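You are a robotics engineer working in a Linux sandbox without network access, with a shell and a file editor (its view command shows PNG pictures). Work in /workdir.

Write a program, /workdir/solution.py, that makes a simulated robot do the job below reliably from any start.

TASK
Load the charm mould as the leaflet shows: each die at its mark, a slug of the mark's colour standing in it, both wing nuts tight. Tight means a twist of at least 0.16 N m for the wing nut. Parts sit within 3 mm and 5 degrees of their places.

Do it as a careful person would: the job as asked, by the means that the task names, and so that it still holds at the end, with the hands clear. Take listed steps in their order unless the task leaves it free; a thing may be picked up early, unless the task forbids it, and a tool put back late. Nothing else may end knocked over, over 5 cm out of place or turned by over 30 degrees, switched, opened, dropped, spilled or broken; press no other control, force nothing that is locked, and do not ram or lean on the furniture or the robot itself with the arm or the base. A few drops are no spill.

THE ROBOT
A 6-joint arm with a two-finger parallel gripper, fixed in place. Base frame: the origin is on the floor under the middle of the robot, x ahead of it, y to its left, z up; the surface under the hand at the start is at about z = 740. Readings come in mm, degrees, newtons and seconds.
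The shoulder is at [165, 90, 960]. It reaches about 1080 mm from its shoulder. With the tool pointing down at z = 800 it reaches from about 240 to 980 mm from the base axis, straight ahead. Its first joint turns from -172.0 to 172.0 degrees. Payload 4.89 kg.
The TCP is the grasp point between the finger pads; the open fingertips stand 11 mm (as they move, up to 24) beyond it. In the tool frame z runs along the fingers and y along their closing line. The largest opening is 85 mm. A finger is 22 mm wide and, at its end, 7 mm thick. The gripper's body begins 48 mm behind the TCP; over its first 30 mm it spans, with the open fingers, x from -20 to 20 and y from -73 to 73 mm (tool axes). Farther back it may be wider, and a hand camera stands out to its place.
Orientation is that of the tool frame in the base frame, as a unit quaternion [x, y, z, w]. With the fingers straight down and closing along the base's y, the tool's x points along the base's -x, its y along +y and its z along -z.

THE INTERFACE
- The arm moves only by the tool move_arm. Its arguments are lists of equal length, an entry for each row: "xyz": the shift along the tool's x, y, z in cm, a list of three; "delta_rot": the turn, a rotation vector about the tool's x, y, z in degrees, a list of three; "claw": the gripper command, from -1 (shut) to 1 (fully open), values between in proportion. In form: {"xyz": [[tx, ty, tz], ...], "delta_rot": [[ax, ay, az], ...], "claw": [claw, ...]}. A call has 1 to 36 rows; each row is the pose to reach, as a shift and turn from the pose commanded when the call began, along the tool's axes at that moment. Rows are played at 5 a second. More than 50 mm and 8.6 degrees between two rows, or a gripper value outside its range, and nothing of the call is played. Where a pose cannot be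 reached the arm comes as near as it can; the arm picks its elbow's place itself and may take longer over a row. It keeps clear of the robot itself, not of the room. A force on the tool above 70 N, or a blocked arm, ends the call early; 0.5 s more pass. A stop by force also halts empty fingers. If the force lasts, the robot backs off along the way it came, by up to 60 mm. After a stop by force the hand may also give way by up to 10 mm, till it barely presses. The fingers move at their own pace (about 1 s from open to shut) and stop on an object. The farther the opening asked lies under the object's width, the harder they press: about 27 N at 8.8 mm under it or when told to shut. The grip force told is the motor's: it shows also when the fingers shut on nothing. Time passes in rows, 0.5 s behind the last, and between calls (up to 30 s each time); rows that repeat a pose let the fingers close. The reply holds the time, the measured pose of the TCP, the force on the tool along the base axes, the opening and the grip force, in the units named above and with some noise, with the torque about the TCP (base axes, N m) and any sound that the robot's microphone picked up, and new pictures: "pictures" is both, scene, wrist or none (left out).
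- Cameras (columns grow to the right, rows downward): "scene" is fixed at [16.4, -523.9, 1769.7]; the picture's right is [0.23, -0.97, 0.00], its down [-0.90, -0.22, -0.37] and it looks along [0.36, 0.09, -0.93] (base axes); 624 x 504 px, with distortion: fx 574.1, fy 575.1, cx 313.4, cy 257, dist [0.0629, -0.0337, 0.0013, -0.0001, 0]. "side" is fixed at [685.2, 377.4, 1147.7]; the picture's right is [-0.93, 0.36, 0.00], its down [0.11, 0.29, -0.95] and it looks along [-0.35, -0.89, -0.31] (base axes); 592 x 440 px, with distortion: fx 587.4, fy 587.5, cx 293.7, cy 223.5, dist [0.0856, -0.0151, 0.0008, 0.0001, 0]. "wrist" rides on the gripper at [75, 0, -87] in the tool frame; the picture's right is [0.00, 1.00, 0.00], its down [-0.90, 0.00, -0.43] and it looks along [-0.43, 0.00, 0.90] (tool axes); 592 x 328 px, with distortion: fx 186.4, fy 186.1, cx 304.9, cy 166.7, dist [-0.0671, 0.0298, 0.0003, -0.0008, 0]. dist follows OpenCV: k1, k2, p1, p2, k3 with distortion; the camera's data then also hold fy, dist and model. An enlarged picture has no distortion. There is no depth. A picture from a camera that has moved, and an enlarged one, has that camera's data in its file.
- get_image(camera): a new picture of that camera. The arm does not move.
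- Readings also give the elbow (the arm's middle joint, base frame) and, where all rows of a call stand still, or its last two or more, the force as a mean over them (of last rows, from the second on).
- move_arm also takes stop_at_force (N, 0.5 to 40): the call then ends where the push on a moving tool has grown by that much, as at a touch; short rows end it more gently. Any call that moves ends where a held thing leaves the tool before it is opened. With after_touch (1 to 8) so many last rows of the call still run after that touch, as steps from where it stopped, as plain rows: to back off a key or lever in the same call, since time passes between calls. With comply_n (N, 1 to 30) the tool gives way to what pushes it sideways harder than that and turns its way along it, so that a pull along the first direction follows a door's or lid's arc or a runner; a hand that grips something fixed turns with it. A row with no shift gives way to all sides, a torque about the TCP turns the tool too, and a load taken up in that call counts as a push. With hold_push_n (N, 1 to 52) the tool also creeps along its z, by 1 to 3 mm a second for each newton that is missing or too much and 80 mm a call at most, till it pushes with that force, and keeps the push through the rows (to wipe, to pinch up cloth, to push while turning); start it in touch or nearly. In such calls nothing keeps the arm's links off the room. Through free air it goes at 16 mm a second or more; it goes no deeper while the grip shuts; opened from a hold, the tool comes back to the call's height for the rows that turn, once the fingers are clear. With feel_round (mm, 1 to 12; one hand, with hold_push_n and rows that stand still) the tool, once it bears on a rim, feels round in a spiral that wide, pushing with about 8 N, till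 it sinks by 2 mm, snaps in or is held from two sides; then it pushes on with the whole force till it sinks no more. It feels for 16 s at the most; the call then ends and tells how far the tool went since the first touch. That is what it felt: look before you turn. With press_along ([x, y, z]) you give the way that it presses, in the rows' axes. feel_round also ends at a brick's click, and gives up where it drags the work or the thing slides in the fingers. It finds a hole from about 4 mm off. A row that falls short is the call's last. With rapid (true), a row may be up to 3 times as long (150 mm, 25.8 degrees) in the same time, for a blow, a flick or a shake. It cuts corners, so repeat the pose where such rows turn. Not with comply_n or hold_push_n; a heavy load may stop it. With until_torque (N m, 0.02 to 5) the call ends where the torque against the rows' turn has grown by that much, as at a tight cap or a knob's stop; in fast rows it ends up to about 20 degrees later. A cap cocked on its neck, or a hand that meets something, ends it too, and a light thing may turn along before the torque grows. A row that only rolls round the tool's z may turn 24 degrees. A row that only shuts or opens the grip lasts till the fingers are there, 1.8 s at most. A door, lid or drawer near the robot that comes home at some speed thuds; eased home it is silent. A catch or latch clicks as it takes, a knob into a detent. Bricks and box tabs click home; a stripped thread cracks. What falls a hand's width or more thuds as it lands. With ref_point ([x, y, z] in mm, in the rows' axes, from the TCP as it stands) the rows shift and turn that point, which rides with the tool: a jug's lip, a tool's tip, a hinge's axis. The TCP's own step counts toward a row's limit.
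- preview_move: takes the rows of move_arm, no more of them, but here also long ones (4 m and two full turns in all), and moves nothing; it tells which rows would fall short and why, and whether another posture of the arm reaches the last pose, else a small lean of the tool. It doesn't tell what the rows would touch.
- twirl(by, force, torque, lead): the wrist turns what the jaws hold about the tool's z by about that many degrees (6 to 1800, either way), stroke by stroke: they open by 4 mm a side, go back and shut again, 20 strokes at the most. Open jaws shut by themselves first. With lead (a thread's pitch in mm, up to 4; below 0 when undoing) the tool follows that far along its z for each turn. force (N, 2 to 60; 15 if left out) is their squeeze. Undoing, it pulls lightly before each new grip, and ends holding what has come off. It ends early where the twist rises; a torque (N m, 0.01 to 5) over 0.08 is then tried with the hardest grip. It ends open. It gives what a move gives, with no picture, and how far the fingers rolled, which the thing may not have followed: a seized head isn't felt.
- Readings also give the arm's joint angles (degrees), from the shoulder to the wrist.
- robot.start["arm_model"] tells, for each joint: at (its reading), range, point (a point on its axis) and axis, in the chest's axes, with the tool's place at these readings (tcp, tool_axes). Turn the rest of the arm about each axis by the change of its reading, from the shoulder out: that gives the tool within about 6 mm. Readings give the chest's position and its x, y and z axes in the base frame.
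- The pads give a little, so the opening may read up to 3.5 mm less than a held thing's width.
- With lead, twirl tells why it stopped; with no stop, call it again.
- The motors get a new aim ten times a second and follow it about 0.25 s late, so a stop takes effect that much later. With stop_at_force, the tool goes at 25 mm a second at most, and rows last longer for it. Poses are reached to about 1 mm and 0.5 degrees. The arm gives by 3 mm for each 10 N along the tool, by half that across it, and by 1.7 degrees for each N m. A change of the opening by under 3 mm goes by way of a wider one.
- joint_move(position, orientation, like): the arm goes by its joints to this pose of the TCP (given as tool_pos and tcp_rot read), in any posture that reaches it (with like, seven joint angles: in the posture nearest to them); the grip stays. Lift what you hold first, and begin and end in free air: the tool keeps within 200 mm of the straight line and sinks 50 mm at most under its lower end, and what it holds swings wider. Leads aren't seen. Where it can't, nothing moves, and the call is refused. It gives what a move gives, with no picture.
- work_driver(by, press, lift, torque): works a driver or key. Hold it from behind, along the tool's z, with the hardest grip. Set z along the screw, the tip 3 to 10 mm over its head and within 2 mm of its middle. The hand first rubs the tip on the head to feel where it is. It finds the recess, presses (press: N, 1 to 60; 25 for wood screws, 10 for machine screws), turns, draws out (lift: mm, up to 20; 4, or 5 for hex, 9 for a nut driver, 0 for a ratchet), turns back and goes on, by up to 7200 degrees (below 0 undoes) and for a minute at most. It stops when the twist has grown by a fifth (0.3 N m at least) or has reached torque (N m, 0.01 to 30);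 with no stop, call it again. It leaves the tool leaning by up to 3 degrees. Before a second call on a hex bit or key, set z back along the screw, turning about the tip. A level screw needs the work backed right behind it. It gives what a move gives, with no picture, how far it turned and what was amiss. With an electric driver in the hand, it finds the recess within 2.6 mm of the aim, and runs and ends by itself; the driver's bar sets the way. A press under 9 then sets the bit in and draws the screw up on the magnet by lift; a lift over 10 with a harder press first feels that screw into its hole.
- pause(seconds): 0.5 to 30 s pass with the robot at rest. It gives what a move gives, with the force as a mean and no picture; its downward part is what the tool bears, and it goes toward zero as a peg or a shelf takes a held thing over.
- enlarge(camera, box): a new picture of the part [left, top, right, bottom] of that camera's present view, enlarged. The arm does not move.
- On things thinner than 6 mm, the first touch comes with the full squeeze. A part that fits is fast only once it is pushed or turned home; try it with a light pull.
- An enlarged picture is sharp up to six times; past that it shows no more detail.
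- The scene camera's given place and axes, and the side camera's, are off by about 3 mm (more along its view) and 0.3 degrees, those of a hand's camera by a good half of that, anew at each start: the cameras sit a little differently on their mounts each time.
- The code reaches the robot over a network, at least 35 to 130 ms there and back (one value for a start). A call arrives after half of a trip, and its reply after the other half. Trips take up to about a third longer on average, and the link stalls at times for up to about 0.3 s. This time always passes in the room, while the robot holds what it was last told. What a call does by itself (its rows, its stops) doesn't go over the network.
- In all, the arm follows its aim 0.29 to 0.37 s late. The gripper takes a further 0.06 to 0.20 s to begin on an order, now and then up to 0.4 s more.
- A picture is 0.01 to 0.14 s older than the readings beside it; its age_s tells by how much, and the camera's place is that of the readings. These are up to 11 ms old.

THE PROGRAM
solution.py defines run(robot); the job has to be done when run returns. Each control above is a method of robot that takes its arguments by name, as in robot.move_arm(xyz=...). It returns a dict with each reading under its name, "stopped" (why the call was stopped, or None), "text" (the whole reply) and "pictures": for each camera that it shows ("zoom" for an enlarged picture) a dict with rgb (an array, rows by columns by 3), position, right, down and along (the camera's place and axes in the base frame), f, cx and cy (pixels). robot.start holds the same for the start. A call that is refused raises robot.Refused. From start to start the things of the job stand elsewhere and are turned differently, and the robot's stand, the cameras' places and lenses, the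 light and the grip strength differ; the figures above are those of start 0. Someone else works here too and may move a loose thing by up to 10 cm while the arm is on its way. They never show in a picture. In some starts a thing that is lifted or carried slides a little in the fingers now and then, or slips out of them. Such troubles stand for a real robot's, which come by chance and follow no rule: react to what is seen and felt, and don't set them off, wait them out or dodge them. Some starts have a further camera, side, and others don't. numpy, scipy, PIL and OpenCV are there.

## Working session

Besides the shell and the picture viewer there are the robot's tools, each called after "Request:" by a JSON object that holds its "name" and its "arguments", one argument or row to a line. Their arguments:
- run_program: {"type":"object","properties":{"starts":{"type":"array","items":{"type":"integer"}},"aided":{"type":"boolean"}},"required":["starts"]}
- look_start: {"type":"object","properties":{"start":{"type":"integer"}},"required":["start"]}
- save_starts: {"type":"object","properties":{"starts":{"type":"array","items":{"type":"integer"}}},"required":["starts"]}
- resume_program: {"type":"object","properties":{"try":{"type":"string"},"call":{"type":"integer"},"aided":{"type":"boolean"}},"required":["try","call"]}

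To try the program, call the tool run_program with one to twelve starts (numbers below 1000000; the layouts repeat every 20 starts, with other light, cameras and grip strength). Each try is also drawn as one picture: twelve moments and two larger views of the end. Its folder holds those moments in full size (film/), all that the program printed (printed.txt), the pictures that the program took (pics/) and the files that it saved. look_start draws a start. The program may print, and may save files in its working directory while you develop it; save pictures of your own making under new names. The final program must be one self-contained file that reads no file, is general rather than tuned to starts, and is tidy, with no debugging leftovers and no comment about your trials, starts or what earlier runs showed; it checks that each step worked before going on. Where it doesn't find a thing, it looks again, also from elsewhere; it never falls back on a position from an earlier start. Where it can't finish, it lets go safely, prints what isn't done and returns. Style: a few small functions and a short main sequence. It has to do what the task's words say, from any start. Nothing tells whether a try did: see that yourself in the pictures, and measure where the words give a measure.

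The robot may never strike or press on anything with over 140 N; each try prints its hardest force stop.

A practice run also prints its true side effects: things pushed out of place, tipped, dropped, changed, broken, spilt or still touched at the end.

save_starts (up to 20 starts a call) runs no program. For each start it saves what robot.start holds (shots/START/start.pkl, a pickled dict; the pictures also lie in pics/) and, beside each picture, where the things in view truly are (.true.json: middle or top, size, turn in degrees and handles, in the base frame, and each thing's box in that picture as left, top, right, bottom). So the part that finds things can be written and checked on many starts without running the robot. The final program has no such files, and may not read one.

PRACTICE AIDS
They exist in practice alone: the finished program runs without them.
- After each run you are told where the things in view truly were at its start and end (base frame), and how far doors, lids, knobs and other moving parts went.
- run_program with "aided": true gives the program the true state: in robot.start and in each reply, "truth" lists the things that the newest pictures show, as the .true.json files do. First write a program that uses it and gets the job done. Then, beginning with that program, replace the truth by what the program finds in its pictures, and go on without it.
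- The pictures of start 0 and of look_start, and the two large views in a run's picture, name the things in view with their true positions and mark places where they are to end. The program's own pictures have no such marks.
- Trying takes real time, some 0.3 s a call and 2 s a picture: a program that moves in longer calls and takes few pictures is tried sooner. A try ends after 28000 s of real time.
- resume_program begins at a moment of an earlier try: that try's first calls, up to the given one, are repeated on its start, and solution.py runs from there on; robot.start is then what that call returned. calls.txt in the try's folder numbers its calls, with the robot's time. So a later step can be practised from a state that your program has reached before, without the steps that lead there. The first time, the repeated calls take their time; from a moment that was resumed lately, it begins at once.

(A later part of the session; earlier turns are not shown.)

```bash
cd /workdir && cat build.sh && wc -l src/*.py && cat src/1_geometry.py src/2_sight.py
```

```text
cd /workdir; cat src/[0-9]*.py > core.py
  124 src/1_geometry.py
  190 src/2_sight.py
  152 src/3_arm.py
  216 src/4_find.py
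  237 src/5_handle.py
  919 total
"""Load the charm mould: dies, slugs, press bar, springs and wing nuts, all found with the hand camera."""
import itertools

import cv2
import numpy as np
from scipy.optimize import least_squares
from scipy.spatial.transform import Rotation

TABLE = 740.0
TRAVEL = TABLE + 185


class Problem(Exception):
    """A step that did not work."""


# ---------------------------------------------------------------- poses: 4 x 4, mm and degrees

def frame(x=0, y=0, z=0, rx=0, ry=0, rz=0):
    pose = np.eye(4)
    pose[:3, :3] = Rotation.from_rotvec([rx, ry, rz], degrees=True).as_matrix()
    pose[:3, 3] = x, y, z
    return pose


def apply(pose, points):
    return np.asarray(points, float) @ pose[:3, :3].T + pose[:3, 3]


def inv(pose):
    return np.linalg.inv(pose)


def turn_of(pose):
    return Rotation.from_matrix(pose[:3, :3]).as_rotvec(degrees=True)


def yaw_of(pose):
    return np.degrees(np.arctan2(pose[1, 0], pose[0, 0]))


def wrap(angle, period=360):
    return (angle + period / 2) % period - period / 2


def apart(a, b):
    return np.linalg.norm(a[:3, 3] - b[:3, 3])


def at_height(pose, z):
    return frame(z=z - pose[2, 3]) @ pose


def downward(x=0, y=0, z=0, yaw=0, pitch=0):
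    """A tool pose with the fingers down and the camera towards yaw."""
    return frame(x, y, z, rz=yaw) @ frame(rx=180) @ frame(ry=pitch)


# ---------------------------------------------------------------- the things' shapes, as a camera sees them

def polar(radii, z, x=0, y=0):
    a = np.linspace(0, 2 * np.pi, len(radii), endpoint=False)
    return np.column_stack([x + radii * np.cos(a), y + radii * np.sin(a), np.full(len(a), z)])


def ring(diameter, z, x=0, y=0):
    return polar(np.full(36, diameter / 2), z, x, y)


def oblong(length, width, corner, z, x=0, y=0):
    a = np.radians([q + k for q in (0, 90, 180, 270) for k in (1, 30, 60, 89)])
    way = np.column_stack([np.cos(a), np.sin(a)])
    xy = np.sign(way) * [length / 2 - corner, width / 2 - corner] + corner * way + [x, y]
    return np.column_stack([xy, np.full(len(a), z)])


class Kind:
    """A shape of convex solids and flat loops (counter-clockwise from outside) that repeats every period."""

    def __init__(self, solids, loops, period):
        self.solids, self.loops, self.period = [np.vstack(s) for s in solids], loops, period
        self.points = np.vstack(self.solids + loops)
        self.height = self.points[:, 2].max()
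        self.radius = np.hypot(*self.points[:, :2].T).max()

    def toppled(self, period, turn):
        """The same shape after that turn, lying on its side with its foot towards x."""
        points = apply(turn, self.points)
        turn = frame(-(points[:, 0].min() + points[:, 0].max()) / 2, 0, -points[:, 2].min()) @ turn
        foot = self.loops[0][::-1] * [1, 1, 0]
        return Kind([[apply(turn, s)] for s in self.solids], [apply(turn, k) for k in self.loops + [foot]], period)


FIGURES = {  # the radius of each die's cavity, every 6 degrees
    'flower': np.array([18.2, 18.2, 17.7, 16.7, 15.2, 13.1, 9.8, 13.0, 14.7, 15.9, 16.8, 17.3, 17.3, 17.1, 16.5,
                        15.6, 14.3, 12.9, 9.7, 13.1, 14.9, 16.2, 17.0, 17.5, 17.5, 17.3, 16.6, 15.8, 14.4, 12.6,
                        9.4, 12.5, 14.1, 15.4, 16.1, 16.7, 17.0, 17.1, 16.8, 16.2, 14.9, 13.2, 9.8, 13.1, 14.5,
                        15.5, 16.1, 16.5, 16.6, 16.5, 16.2, 15.5, 14.4, 12.8, 9.9, 12.9, 14.9, 16.2, 17.3, 17.9]),
    'star': np.array([18.5, 16.0, 13.7, 11.7, 10.2, 9.5, 9.2, 9.3, 9.9, 11.1, 12.8, 15.2, 17.6, 15.1, 12.8,
                      11.1, 9.9, 9.3, 9.2, 9.5, 10.2, 11.5, 13.2, 15.6, 17.8, 15.4, 12.9, 11.2, 9.9, 9.1,
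                      8.9, 9.1, 9.7, 10.9, 12.7, 15.0, 17.2, 14.9, 12.8, 11.3, 10.1, 9.5, 9.3, 9.4, 9.8,
                      11.0, 12.6, 14.5, 16.8, 14.5, 12.5, 10.8, 9.7, 9.1, 9.0, 9.3, 10.0, 11.3, 13.3, 15.8]),
    'heart': np.array([15.3, 15.5, 16.0, 16.5, 17.1, 17.6, 17.9, 18.0, 18.0, 17.6, 17.0, 15.9, 14.4, 11.9, 9.4,
                       8.4, 9.3, 12.2, 14.7, 16.4, 17.4, 17.9, 18.1, 18.0, 17.7, 17.1, 16.5, 15.9, 15.3, 14.9,
                       14.7, 14.6, 14.4, 14.3, 14.2, 14.3, 14.4, 14.6, 14.9, 15.2, 15.6, 16.2, 16.9, 17.6, 18.0,
                       17.9, 17.2, 16.3, 15.4, 14.8, 14.6, 14.5, 14.7, 14.8, 14.9, 14.9, 15.0, 15.0, 15.1, 15.2]),
}
POCKETS, STUDS, MIDLINE, STUD_TOP = (-56, 0, 56), (-100, 100), 7, 104
MARKS = np.array([(x, -26.9, 20) for x in POCKETS])
WING = np.array([(5.9, 8.2), (11.4, 18.5), (16.4, 19.4), (18.5, 17.4), (19.4, 12.8), (12.3, 3.4), (8, 2.2)])

DIES = {name: Kind([[oblong(41.5, 41.5, 1.7, 0), oblong(41.7, 41.7, 1.7, 22)]],
                   [oblong(41.7, 41.7, 1.7, 22), polar(radii, 22)], 360) for name, radii in FIGURES.items()}
SLUG = Kind([[ring(12.6, 0), ring(13.75, 0.8), ring(13.75, 21.2), ring(12.6, 22)]], [ring(13.5, 21.7)], 0)
SPRING = Kind([[ring(19.7, 0), ring(19.9, 25)]], [ring(19.9, 25), ring(9.4, 25)], 0)
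BAR = Kind([[oblong(227, 35.4, 3, 6), oblong(227, 35.4, 3, 18)]],
           [oblong(227, 35.4, 3, 18)] + [ring(8.3, 18, x) for x in STUDS], 180)
NUT = Kind([[ring(16.1, 0), ring(16.6, 8.3)]]
           + [[np.insert(WING * [side, 1], 1, y, axis=1) for y in (-1.6, 1.6)] for side in (-1, 1)],
           [ring(16.6, 8.3), ring(8.2, 8.3)], 180)
MOULD = Kind([], [oblong(231, 75, 3, 20)] + [oblong(45, 45, 1, 20, x, MIDLINE) for x in POCKETS]
             + [oblong(32, 19.6, 2, 20, x, y) for x, y, _ in MARKS], 360)


# ---------------------------------------------------------------- pictures

class View:
    """An enlarged picture of the hand camera. mount corrects the camera's given place."""

    def __init__(self, picture, mount):
        self.given = np.eye(4)
        self.given[:3] = np.column_stack([picture[k] for k in ('right', 'down', 'along', 'position')])
        self.mount, self.f = mount, picture['f']
        self.centre = np.array([picture['cx'], picture['cy']]) - 0.5
        self.light = np.log(cv2.GaussianBlur(np.float32(picture['rgb']), (0, 0), 0.8) + 8)
        self.size = np.array(self.light.shape[1::-1])
        tint, table = self.light[..., [0, 2]] - self.light[..., [1]], np.array([0.07, -0.18])
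        for spread in (0.12, 0.06, 0.04):
            near = tint[::4, ::4][np.linalg.norm(tint[::4, ::4] - table, axis=2) < spread]
            table = np.median(near, axis=0) if len(near) > 500 else table
        tint = np.float32(tint - table)
        plain = np.float32(np.linalg.norm(tint, axis=2, keepdims=True) < 0.08)
        sheen = cv2.blur(np.dstack([tint * plain, plain + 0.02]), (61, 61))
        self.tint = np.complex64((tint - sheen[..., :2] / sheen[..., 2:]) @ [1, 1j])

    @property
    def eye(self):
        return (self.given @ self.mount)[:3, 3]

    def project(self, points):
        seen = apply(inv(self.given @ self.mount), points)
        return self.centre + self.f * seen[..., :2] / np.maximum(seen[..., 2:], 1e-3)

    def shows(self, pixels):
        return np.all((pixels >= 2) & (pixels < self.size - 2), axis=-1)

    def grain(self, pose):
        """Millimetres for each pixel at that place."""
        return np.linalg.norm(self.eye - pose[:3, 3]) / self.f

    def coloured(self, colour):
        """Where the tint, counted from the table's, has this hue and strength."""
        hue, spread, least, most = colour
        return np.float32((np.abs(wrap(np.angle(self.tint, deg=True) - hue)) < spread)
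                          & (np.abs(self.tint) > least) & (np.abs(self.tint) < most))

    def busy(self):
        """Where the picture shows something other than the bare table."""
        edges = cv2.morphologyEx(self.light[..., 1], cv2.MORPH_GRADIENT, np.ones((3, 3))) > 0.16
        return np.float32(edges | (np.abs(self.tint) > 0.06))

    def flatten(self, image, plane, half, grain):
        """The image laid on the plane's xy out to half each way, what of it the view shows, and its scale."""
        steps = np.arange(-round(half / grain), round(half / grain) + 1) * grain
        pixels = self.project(apply(plane, np.dstack([*np.meshgrid(steps, steps), np.zeros((len(steps),) * 2)])))
        return sample(image, pixels), self.shows(pixels), steps


def sample(image, pixels):
    pixels = np.float32(np.clip(pixels, -9, 9999))
    return cv2.remap(image, pixels[..., 0], pixels[..., 1], cv2.INTER_LINEAR, borderMode=cv2.BORDER_REPLICATE)


def outline(kind, pose, view):
    """Points on the edges that the view should show, and the edges' directions, in the thing's frame."""
    def pixels(points):
        return np.float32(view.project(apply(pose, points)))

    hulls = [s[cv2.convexHull(pixels(s), returnPoints=False)[:, 0]] for s in kind.solids]
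    loops = [loop for loop in kind.loops if cv2.contourArea(pixels(loop), oriented=True) < 0]
    step, points, ways = max(0.8, kind.radius / 40), [], []
    for n, loop in enumerate(hulls + loops):
        way = np.roll(loop, -1, axis=0) - loop
        length = np.linalg.norm(way, axis=1) + 1e-9
        along = np.arange(step / 2, length.sum(), step)
        k = np.searchsorted(np.cumsum(length), along)
        at = loop[k] + way[k] * (1 - (np.cumsum(length)[k] - along) / length[k])[:, None]
        free = np.ones(len(at), bool)
        for m, hull in enumerate(hulls):
            if m != (n if n < len(hulls) else 0):
                corners = pixels(hull) @ [1, 1j]
                side = ((pixels(at) @ [1, 1j])[:, None] - corners) * np.conj(np.roll(corners, -1) - corners)
                free &= np.any(side.imag < 0, axis=1)
        points.append(at[free])
        ways.append((way / length[:, None])[k][free])
    return np.vstack(points), np.vstack(ways)


def find_edges(kind, pose, view, reach):
    """For each point of the outline: the best edge across it within reach, and how clear that edge is."""
    points, ways = outline(kind, pose, view)
    at = view.project(apply(pose, points))
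    way = view.project(apply(pose, points + 0.1 * ways)) - at
    way /= np.linalg.norm(way, axis=1, keepdims=True) + 1e-9
    across = way[:, ::-1] * [1, -1]
    span = max(reach / view.grain(pose), 2)
    steps = np.arange(-np.ceil(span) - 2, np.ceil(span) + 2.1, 0.5)
    line = at[:, None] + steps[:, None] * across[:, None]
    profile = np.mean([sample(view.light, line + k * way[:, None]) for k in (-1.5, 0, 1.5)], axis=0)
    slope, steps = np.linalg.norm(profile[:, 4:] - profile[:, :-4], axis=2), steps[2:-2]
    peak = np.pad((slope[:, 1:-1] >= slope[:, :-2]) & (slope[:, 1:-1] >= slope[:, 2:]), [(0, 0), (1, 1)])
    clear = peak * slope ** 2 / (slope ** 2 + 0.06 ** 2) * view.shows(at)[:, None]
    best = np.argmax(clear * slope ** 0.25 * np.exp(-(steps / span) ** 2), axis=1).clip(1, len(steps) - 2)
    rows = np.arange(len(at))
    before, top, after = (slope[rows, best + k] for k in (-1, 0, 1))
    shift = steps[best] + np.clip(0.25 * (after - before) / (2 * top - before - after + 1e-6), -0.5, 0.5)
    return points, at + shift[:, None] * across, across * view.grain(pose), clear[rows, best]


def fit(kind, pose, views, freedom, axes=np.eye(4), reaches=(2.5, 1.5, 0.8, 0.6)):
    """Lay the outline on the pictures' edges, with so much freedom along and about the axes.

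    Gives the pose and the share of the outline that is found.
    """
    pivot = axes.copy()
    pivot[:3, 3] = apply(pose, [0, 0, kind.height / 2])
    basis = np.diag(freedom)[:, np.flatnonzero(freedom)]

    def moved(x):
        return pivot @ frame(*basis @ x) @ inv(pivot) @ pose

    def misfit(x):
        return np.concatenate([np.sum((view.project(apply(moved(x), points)) - found) * across, axis=1)
                               for view, (points, found, across, _) in zip(views, edges)])

    x, grain = np.zeros(basis.shape[1]), np.mean([view.grain(pose) for view in views])
    for reach in reaches:
        edges = [find_edges(kind, moved(x), view, reach) for view in views]
        clear, error = np.concatenate([e[3] for e in edges]), misfit(x)
        slope = np.column_stack([misfit(x + 1e-3 * e) - error for e in np.eye(len(x))]) / 1e-3
        step, loose = np.zeros(len(x)), max(reach / 3, grain / 2)
        for _ in range(8):
            weight = clear / (1 + ((error + slope @ step) / loose) ** 2) / (3 * loose) ** 2
            step = -np.linalg.solve(slope.T * weight @ slope + np.eye(len(x)), slope.T * weight @ error + x)
        x = x + step
    return moved(x), np.mean(clear * np.exp(-(misfit(x) / max(0.45, 0.8 * grain)) ** 2))


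def search(kind, poses, view, reach, grain):
    """Slide each of the poses sideways by up to reach. Gives the one whose outline meets the most edges."""
    plane = frame(*apply(poses[0], [0, 0, kind.height]))
    eye, drawings = apply(inv(plane), view.eye), []
    for pose in poses:
        points, ways = outline(kind, pose, view)
        ends = apply(inv(plane) @ pose, [points, points + 0.1 * ways]) - eye
        ends = eye[:2] - ends[..., :2] * eye[2] / ends[..., 2:]
        drawings.append((np.rint(ends[0] / grain).astype(int), np.exp(2j * np.angle((ends[1] - ends[0]) @ [1, 1j]))))
    half = max(np.abs(cells).max() for cells, _ in drawings)
    soft = cv2.GaussianBlur(view.light, (0, 0), 0.5 * grain / view.grain(plane))
    flat, shown, steps = view.flatten(soft, plane, half * grain + reach, grain)
    slope = (cv2.Sobel(flat, -1, 0, 1) - 1j * cv2.Sobel(flat, -1, 1, 0)) / 4
    field = np.sum(slope ** 2, axis=2) / (np.sum(np.abs(slope) ** 2, axis=2) + 0.08 ** 2) * shown
    field = cv2.GaussianBlur(np.float32(np.dstack([field.real, field.imag])), (0, 0), 0.8)
    found = []
    for pose, (cells, way) in zip(poses, drawings):
        pattern = np.zeros((2 * half + 1, 2 * half + 1, 2), np.float32)
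        np.add.at(pattern, (cells[:, 1] + half, cells[:, 0] + half), np.column_stack([way.real, way.imag]) / len(way))
        _, top, _, (u, v) = cv2.minMaxLoc(cv2.matchTemplate(field, pattern, cv2.TM_CCORR))
        found.append((top, frame(steps[u + half], steps[v + half]) @ pose))
    return max(found, key=lambda f: f[0])[1]


def blobs(view, colour, size, height, count):
    """The middles of the clearest patches of that colour and about that size, at this height."""
    ahead = view.given[:3, 2] - 0.3 * view.given[:3, 1]
    plane = frame(*(view.eye + ahead * (height - view.eye[2]) / ahead[2]))
    flat, shown, steps = view.flatten(view.coloured(colour), plane, 1.2 * (view.eye[2] - height), 2)
    inner, outer = (cv2.GaussianBlur(flat * shown, (0, 0), k * size / 2) for k in (0.3, 0.8))
    score = inner - outer
    v, u = np.nonzero((score >= cv2.dilate(score, np.ones((size, size)))) & (score > 0.1))
    order = np.argsort(-score[v, u])[:count]
    return apply(plane, np.column_stack([steps[u], steps[v], 0 * u]))[order]


def read_mark(view, place):
    """The middle of the mark near that place in the picture, its figure and its hue; None if it isn't seen."""
    flat, shown, steps = view.flatten(view.light, place, 14, 0.2)
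    light, middle = np.exp(flat).min(axis=2), len(steps) // 2
    ink = np.uint8(light < 0.55 * light[middle, middle] + 0.45 * np.percentile(light, 80))
    _, labels, stats, centres = cv2.connectedComponentsWithStats(ink)
    n = labels[middle, middle]
    if n == 0 or not 55 < stats[n, 4] * 0.2 ** 2 < 230 or not shown[labels == n].all():
        return None

    def overlap(name):
        scale = np.sqrt(stats[n, 4] * 0.2 ** 2 / np.pi / np.mean(FIGURES[name] ** 2))
        drawn = cv2.fillPoly(np.zeros(ink.shape, np.uint8),
                             [np.int32(np.rint(polar(scale * FIGURES[name], 0)[:, :2] / 0.2 + centres[n]))], 1)
        return np.sum(drawn & (labels == n)) / np.sum(drawn | (labels == n))

    pixel = view.project(apply(place, [*(steps[0] + 0.2 * centres[n]), 0]))
    return pixel, max(FIGURES, key=overlap), np.angle(view.tint[round(pixel[1]), round(pixel[0])], deg=True)
```

```bash
cd /workdir && cat src/3_arm.py src/4_find.py
```

```text
# ---------------------------------------------------------------- the arm

SHOULDER = np.array([60, 0, 960])
CAMERA = frame(75, 0, -87.2) @ frame(ry=-25.5) @ frame(rz=90)


def posture(tool):
    """The first and the last joint's angles at this pose, and how far the arm is stretched (817 at most)."""
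    wrist = apply(tool, [0, 0, -242]) - SHOULDER
    swing = np.arctan2(wrist[1], wrist[0]) - np.arcsin(min(1, 133.3 / np.hypot(*wrist[:2])))
    side = np.array([-np.sin(swing), np.cos(swing), 0])
    ahead = np.cross(tool[:3, 2], side)
    stretch = np.linalg.norm(wrist - 133.3 * side - 100 * ahead / np.linalg.norm(ahead))
    return np.degrees(swing), wrap(np.degrees(swing) + 180 - yaw_of(tool)), stretch


def within_reach(tool):
    """The pose, moved in or out along its radius till the arm has it with ease."""
    out = (tool[:2, 3] - SHOULDER[:2]) / np.linalg.norm(tool[:2, 3] - SHOULDER[:2])
    tool = frame(*out * max(0, 330 - out @ (tool[:2, 3] - SHOULDER[:2]))) @ tool
    for _ in range(6):
        tool = frame(*-out * max(0, posture(tool)[2] - 795)) @ tool
    return tool


def fingertip(gap):
    """How far the fingers reach beyond the TCP at this opening."""
    return 24.3 - 57.15 + np.sqrt(57.15 ** 2 - (gap / 2 - 6.2) ** 2)


def hand_points(gap):
    """Points that fill the fingers, the gripper and its camera with a margin, and what a touch of each costs."""
    half, tip, points = gap / 2, fingertip(gap), []
    for z in [*np.arange(tip + 1, tip - 16, -4), *np.arange(tip - 22, -80, -10)]:
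        low = z > tip - 16
        outer = np.interp(z, [-50, tip - 38, tip - 22, tip - 10, tip], [76, half + 30, half + 17, half + 13, half + 9])
        xs = np.linspace(-12.5, 12.5, 7) if low else np.linspace(-22, 22, 5) * (0.7 if z > -40 else 1)
        ys = np.linspace(half if z > -40 else 5, outer, 4 if z > -40 else 7)
        points += [(x, side * y, z, 0.25 if low else 0.05) for x in xs for y in ys for side in (-1, 1)]
    points += [(x, y, z, 0.03) for x in range(-62, 105, 11) for y in range(-33, 34, 11) for z in (-76, -110)]
    return np.array(points)[:, :3], np.array(points)[:, 3]


class Hand:
    """The robot's tool: its moves, its readings and its camera."""

    def __init__(self, robot):
        self.robot, self.lens, self.gap = robot, robot.start['pictures']['wrist'], 85
        self.mount, self.offsets, self.reply, self.load = np.eye(4), [], robot.start, None
        self.note(self.lens)

    def note(self, picture):
        """Learn the constant offset between the places told for the camera and for the tool."""
        turn = Rotation.from_quat(self.reply['tcp_rot'])
        self.offsets.append(picture['position'] - turn.apply(CAMERA[:3, 3]) - np.array(self.reply['tool_pos']))

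    @property
    def pose(self):
        return frame(*np.mean(self.offsets, axis=0) + self.reply['tool_pos'],
                     *Rotation.from_quat(self.reply['tcp_rot']).as_rotvec(degrees=True))

    @property
    def width(self):
        return self.reply['finger_gap']

    def play(self, rows, **stops):
        """Play poses given from the tool's own. True if the call ran to its end."""
        try:
            self.reply = self.robot.move_arm(xyz=[(row[:3, 3] / 10).tolist() for row in rows],
                                             delta_rot=[turn_of(row).tolist() for row in rows],
                                             claw=[self.gap / 42.5 - 1] * len(rows), **stops)
        except self.robot.Refused as refusal:
            raise Problem(f'a move was refused: {refusal}') from refusal
        if self.load and self.width < 1.5:
            self.grip(self.load.grip.width + 10)
            raise Problem('it slipped out of the fingers')
        return not self.reply['stopped']

    def move(self, goal, step=40, rest=0, **stops):
        """Go straight to the pose, turning the way that the last joint allows. True if nothing stopped it."""
        start = self.pose
        swing, roll, _ = np.subtract(posture(goal), posture(start))
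        lean = turn_of(inv(start) @ frame(rz=roll - swing) @ goal)
        count = int(max(apart(start, goal) / step, (abs(swing - roll) + np.linalg.norm(lean)) / 8)) + 1
        path = [start]
        for share in [*np.arange(1, count + 1) / count] + [1] * rest:
            path.append(frame(rz=(swing - roll) * share) @ start @ frame(0, 0, 0, *lean * share))
            path[-1][:3, 3] = start[:3, 3] + (goal[:3, 3] - start[:3, 3]) * share
        return all(self.play(inv(path[k]) @ path[k + 1:k + 21], **stops) for k in range(0, len(path) - 1, 20))

    def settle(self, goal, within=1.0):
        """Work off what a move has left between the tool and the pose, in mm and degrees."""
        for _ in range(6):
            miss = inv(goal) @ self.pose
            if np.hypot(*miss[:2, 3]) < within and abs(miss[2, 3]) < 1 and np.abs(turn_of(miss)).max() < within:
                return
            self.move(goal)

    def rise(self, height=TRAVEL):
        if self.pose[2, 3] < height - 5:
            self.move(frame(z=20) @ self.pose, step=10)
            self.move(within_reach(at_height(self.pose, height)))

    def travel(self, goal):
        """Go up, across above everything on the table, and stop at or over the pose."""
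        self.rise()
        if not self.move(within_reach(at_height(goal, max(goal[2, 3], TRAVEL))), step=20 if self.load else 40, rest=1):
            raise Problem('the arm was stopped on its way')

    def descend(self, goal, within=1.0):
        """Come down to the pose from above, stopping at a touch."""
        free = self.move(goal, step=15, stop_at_force=8)
        if apart(self.pose, goal) > (6 if free else 2.5):
            raise Problem('the hand met something on its way down')
        self.settle(goal, within)

    def grip(self, gap):
        self.gap, self.load = gap, None
        self.play([np.eye(4)] * 2)

    def press(self, force, **search):
        """Sink straight down till the hand pushes with that force."""
        self.play([np.eye(4)] * 2, hold_push_n=force, press_along=(-self.pose[2, :3]).tolist(), **search)

    def roll(self, angle, sink=0, step=15, **stops):
        """Turn clockwise about the fingers. True if nothing stopped it."""
        count = int(abs(angle) / step) + 1
        return self.play([frame(z=sink * k / count, rz=angle * k / count) for k in range(1, count + 1)], **stops)

    def feel(self):
        """The force on the tool at rest, and the twist about the vertical."""
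        self.reply = self.robot.pause(seconds=0.5)
        return np.array([*self.reply['mean force'], self.reply['wrist_torque'][2]])

    def look(self, points=None):
        """A picture of these points, or else of all that lies before the fingers."""
        size, centre = np.array(self.lens['rgb'].shape[1::-1]), np.array([self.lens['cx'], self.lens['cy']])
        seen = np.array([[-0.94, -0.87, 1], [0.94, 0.17, 1]])
        if points is not None:
            seen = apply(inv(self.pose @ CAMERA @ self.mount), points)
        pixels = np.clip(centre + self.lens['f'] * seen[:, :2] / np.maximum(seen[:, 2:], 1), 0, size)
        half = size * np.clip(np.max(np.ptp(pixels, axis=0) / size), 1 / 6, 1) / 2
        middle = np.clip((pixels.min(axis=0) + pixels.max(axis=0)) / 2, half, size - half)
        box = np.rint(np.r_[middle - half, middle + half]).astype(int).tolist()
        picture = self.robot.enlarge(camera='wrist', box=box)['pictures']['zoom']
        self.note(picture)
        return View(picture, self.mount)

    def look_at(self, kind, pose, margin):
        return self.look(apply(pose, kind.points[:, None] + margin * np.vstack([np.eye(3), -np.eye(3)])).reshape(-1, 3))


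# ---------------------------------------------------------------- the parts and the workplace

class Grip:
    """A way to take a part: the tool's yaws on it, its width there and the fingertips' height.

    cost ranks the grips, fits tells if the part can go to its seat in it, and swing stands a lying part up.
    """

    def __init__(self, yaws, width, tips, cost=0, fits=True, shift=0, swing=0):
        self.yaws, self.width, self.tips, self.cost = yaws, width, tips, cost
        self.fits, self.shift, self.swing = fits, shift, swing
        self.pitches = (40,) if swing else (0, -15, 15, -28, 28)

    def tool(self, yaw, pitch):
        """The tool's pose in the part's frame."""
        slant = np.radians(pitch)
        beyond = (6 - 11 * abs(np.sin(slant))) / np.cos(slant)
        return (downward(0, 0, self.tips + 6, yaw) @ frame(self.shift, ry=pitch)
                @ frame(z=beyond - fingertip(self.width)))


ALONG, ACROSS, AROUND = (0, 180), (90, 270), range(0, 360, 15)
FALLEN_SLUG, FALLEN_SPRING = (kind.toppled(180, frame(ry=-90)) for kind in (SLUG, SPRING))
FALLEN_NUT = NUT.toppled(360, frame(ry=-90) @ frame(rz=90))
GRIPS = {
    **{die: [Grip(ALONG, 42, 9), Grip(ALONG, 42, 15, 1), Grip(ACROSS, 42, 9, 3, False), Grip(ACROSS, 42, 15, 3, False)]
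       for die in DIES.values()},
    SLUG: [Grip(AROUND, 14, 9), Grip(AROUND, 14, 15, 1.5)],
    BAR: [Grip(ALONG, 36, 4, shift=6), Grip(ALONG, 36, 4, 4, False, 50), Grip(ALONG, 36, 14, 6, False)],
    SPRING: [Grip(AROUND, 20, 7), Grip(AROUND, 20, 15, 1)],
    NUT: [Grip(ALONG, 4, 10.7), Grip(ACROSS, 39, 6, 4, False)],
    FALLEN_SLUG: [Grip(ALONG, 14, 2, 0, False, 3, -75), Grip(ALONG, 14, 2, 9, False)],
    FALLEN_SPRING: [Grip(ALONG, 20, 2, 0, False, 3, -75), Grip(ALONG, 20, 2, 9, False)],
    FALLEN_NUT: [Grip((0,), 39, 2, 0, False, 5, -75), Grip(ALONG, 39, 2, 9, False)],
}


class Part:
    """A part of the job: its shapes, upright first, its colour and size, its seat and the height where it enters."""

    def __init__(self, name, kinds, colour, size, seat, entry):
        self.name, self.kinds, self.kind, self.colour, self.size = name, kinds, kinds[0], colour, size
        self.seat, self.entry, self.seated, self.attempts, self.tried = seat, entry, False, 0, []


def list_parts(marks):
    """The parts in the leaflet's order, given each mark's figure and hue."""
    pockets, studs = list(zip(POCKETS, marks)), list(zip(STUDS, ('left', 'right')))
    return ([Part(f'{figure} die', [DIES[figure]], (-68, 20, 0.3, 2), 34, frame(x, MIDLINE, 14), 20)
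             for x, (figure, _) in pockets]
            + [Part(f'slug for the {figure}', [SLUG, FALLEN_SLUG], (hue, 17, 0.25, 2), 16, frame(x, MIDLINE, 30), 36)
               for x, (figure, hue) in pockets]
            + [Part('press bar', [BAR], (115, 35, 0.08, 0.3), 36, frame(0, MIDLINE, 52), STUD_TOP - 6)]
            + [Part(f'{side} spring', [SPRING, FALLEN_SPRING], (122, 20, 0.3, 2), 20, frame(x, MIDLINE, 70), STUD_TOP)
               for x, side in studs]
            + [Part(f'{side} wing nut', [NUT, FALLEN_NUT], (110, 45, 0.05, 0.3), 16, frame(x, MIDLINE, 103, rz=-5), 104)
               for x, side in studs])


class Bench:
    """What is known of the workplace: the mould's pose, the parts, and the overviews so far."""

    def __init__(self, hand):
        self.hand, self.mould, self.parts, self.views = hand, None, [], []
        self.stations = [(-150, 110), (-150, -90), (230, -90), (230, 110)]

    def overview(self, tool):
        self.hand.travel(tool)
        self.views.append(self.hand.look())
        return self.views[-1]

    def boxes(self):
        """The boxes, in the mould's frame, that it fills with its holder, its studs and the parts on it."""
        seated = [apply(part.seat, part.kind.points) for part in self.parts if part.seated]
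        return np.array([[(-116, -38, 0), (116, 38, 20)], [(-141, 0, 0), (141, 54, 12)],
                         [(-141, -54, 0), (-95, 54, 12)], [(95, -54, 0), (141, 54, 12)]]
                        + [[(x - 5, MIDLINE - 5, 0), (x + 5, MIDLINE + 5, STUD_TOP)] for x in STUDS]
                        + [[points.min(axis=0), points.max(axis=0)] for points in seated])

    def in_mould(self, points):
        local = apply(inv(self.mould), points)
        return np.any([np.all((local > low - 2) & (local < high + 2), axis=-1) for low, high in self.boxes()], axis=0)

    def places(self, view, spot):
        """Where a part that the view shows at this spot may rest: on the bare table, or on top of one of the boxes."""
        around = view.project(spot + np.vstack([ring(d, TABLE - spot[2]) for d in (70, 100)]))
        bare = np.mean(sample(view.busy(), around[None])) < 0.75
        for low, high in [*self.boxes()] + [np.array([(-999, -999, 0), (999, 999, 0)])] * int(bare):
            point = spot + (view.eye - spot) * high[2] / (view.eye - spot)[2]
            if np.all(np.abs(apply(inv(self.mould), point) - (low + high) / 2)[:2] < (high - low)[:2] / 2 + 2):
                if not self.in_mould(point):
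                    yield frame(*point[:2], TABLE + high[2])

    def blocked(self, points, known=()):
        """From 0 to 1, how surely each point lies in something: no overview has seen bare table through it."""
        corners = [apply(self.mould, list(itertools.product(*box.T))) for box in self.boxes()]
        doubt, cleared = np.full(points.shape[:-1], 0.2), np.zeros(points.shape[:-1], bool)
        for view in self.views:
            busy, mine = view.busy(), np.zeros(view.light.shape[:2], np.uint8)
            for solid in [*corners, *known]:
                cv2.fillConvexPoly(mine, cv2.convexHull(np.int32(np.clip(view.project(solid), -9999, 9999))), 1)
            pixels = view.project(points)
            state = sample(busy * (1 - 0.5 * cv2.dilate(mine, np.ones((7, 7)))), pixels)
            shown = view.shows(pixels)
            cleared |= shown & (state < 0.25)
            doubt = np.where(shown & (state > 0.75), 1, np.where(shown & ((state < 0.25) | (doubt < 1)), 0, doubt))
        solid = self.in_mould(points) | (points[..., 2] < TABLE)
        return np.where(solid, 2, doubt * np.where(cleared, 0.03, 1))


# ---------------------------------------------------------------- finding things

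def align(mould, views, mount_freedom=(0,) * 6):
    """The mould's pose, and the camera's mount, that bring the marks to where the views show them."""
    seen = [(view, mark, read_mark(view, mould @ frame(*mark))) for view in views for mark in MARKS]
    seen = [(view, mark, reading[0]) for view, mark, reading in seen if reading]
    if len(seen) < 2 * len(views):
        return mould
    mount = views[0].mount

    def moved(x):
        for view in views:
            view.mount = mount @ frame(*x[4:] * mount_freedom)
        return mould @ frame(5 * x[0], 5 * x[1], x[2] * any(mount_freedom), rz=2 * x[3])

    def misfit(x):
        pose = moved(x)
        return np.r_[x, np.ravel([(view.project(apply(pose, mark)) - pixel) * view.grain(pose) / 0.1
                                  for view, mark, pixel in seen])]

    return moved(least_squares(misfit, np.zeros(10), loss='soft_l1', f_scale=2).x)


def find_mould(bench):
    """Look from above where the scene camera points, then around that place, till the mould is seen."""
    scene = bench.hand.robot.start['pictures']['scene']
    aim = np.array(scene['position']) + np.array(scene['along']) * (TABLE - scene['position'][2]) / scene['along'][2]
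    bench.hand.rise(TABLE + 310)
    for turn in (0, -20, 20, -40, 40, -60, 60):
        spot = apply(frame(rz=turn), aim)
        view = bench.overview(downward(*spot[:2], TABLE + 310, np.degrees(np.arctan2(spot[1], spot[0])) + 180))
        guess = search(MOULD, [frame(*spot, rz=yaw) for yaw in range(0, 360, 4)], view, 260, 2.5)
        mould, score = fit(MOULD, guess, [view], [5, 5, 0, 0, 0, 3], reaches=(5, 3, 2, 1))
        if score > 0.45 and sum(bool(read_mark(view, mould @ frame(*mark))) for mark in MARKS) >= 2:
            return mould
    raise Problem('the mould was not found')


def calibrate(bench):
    """View the marks from several sides to learn how the camera sits. Gives each mark's figure and hue."""
    hand, views = bench.hand, []
    for yaw, pitch, height in [(-90, 0, 150), (-90, 25, 170), (0, 0, 200), (0, 0, 80), (180, 0, 80)]:
        tool = bench.mould @ downward(*MARKS[1], yaw, pitch) @ frame(z=-height)
        hand.travel(tool)
        hand.move(tool, rest=2)
        views.append(hand.look(apply(bench.mould, oblong(150, 40, 1, 20, *MARKS[1, :2]))))
    for _ in range(2):
        bench.mould = align(bench.mould, views, (2, 2, 2.5, 0.2, 0.2, 0.2))
    for thing in [hand, *bench.views]:
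        thing.mount = views[0].mount
    for view in views:
        readings = [read_mark(view, bench.mould @ frame(*mark)) for mark in MARKS]
        if all(readings) and {figure for _, figure, _ in readings} == set(FIGURES):
            return [reading[1:] for reading in readings]
    raise Problem('the marks cannot be read')


def locate(kind, guess, view, reach):
    """A score from 0 to 1 for there being such a thing near the guess, its kind, and its pose."""
    yaws = np.arange(0, kind.period or 1, np.clip(200 / kind.radius, 2.5, 10))
    grain = max(view.grain(guess), kind.radius / 50, 0.5)
    pose = search(kind, [guess @ frame(rz=yaw) for yaw in yaws], view, reach, grain)
    pose, score = fit(kind, pose, [view], [3, 3, 0, 0, 0, 5 * bool(kind.period)])
    if kind in DIES.values():
        score = min(score, fit(Kind([], kind.loops[1:], 360), pose, [view], [0.2, 0.2, 0, 0, 0, 0], reaches=[1])[1])
    return score, kind, pose


def look_closely(hand, part, guess):
    """The part's kind, upright or fallen, and its pose, from an enlarged picture; None if it isn't there."""
    view = hand.look_at(part.kind, guess, 12)
    score, kind, pose = max((locate(kind, guess, view, 12) for kind in part.kinds), key=lambda found: found[0])
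    return (kind, pose) if score > (0.55 if part.kind in (NUT, BAR) else 0.66) else None


def find(bench, part):
    """Go from one overview to the next till the part is seen and a close look bears that out."""
    for spread, yaw in [(1, -90), (0.5, -30), (1.4, -150)]:
        for x, y in list(bench.stations):
            view = bench.overview(bench.mould @ downward(x * spread, min(y * spread, 110), 290, yaw))
            spots = [*blobs(view, part.colour, part.size, TABLE + 0.6 * part.kind.height, 8)]
            if part.kind is NUT and spread < 1:  # steel does not stand out on the mould by its colour
                spots += [apply(bench.mould, (u, v, 12)) for u in range(-140, 141, 20) for v in range(-50, 51, 20)]
            guesses = [locate(kind, place, view, max(10, kind.radius - 15))
                       for spot in spots for place in bench.places(view, spot) for kind in part.kinds]
            guesses = [(score, guess) for score, _, guess in guesses
                       if score > 0.5 and not bench.in_mould(apply(guess, [0, 0, 10]))]
            for _, guess in sorted(guesses, key=lambda g: -g[0])[:3]:
                if found := look_closely(bench.hand, part, guess):
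                    bench.stations.sort(key=lambda station: station != (x, y))
                    return found
    return None


def inspect(bench, parts):
    """Look at the mould, note where it now lies, and see which of these parts are in their seats."""
    hand = bench.hand
    hand.travel(bench.mould @ downward(0, 0, 185, -90))
    view = hand.look(apply(bench.mould, np.vstack([oblong(230, 80, 1, 20), oblong(230, 30, 1, 95, 0, MIDLINE)])))
    bench.mould = align(bench.mould, [view])
    for part in parts:
        seat = bench.mould @ part.seat
        pose, score = fit(part.kind, seat, [view], [1.5, 1.5, 0, 0, 0, bool(part.kind.period)])
        part.seated = score > 0.5 and apart(pose, seat) < (2 if part.kind is SLUG else 2.5)
```

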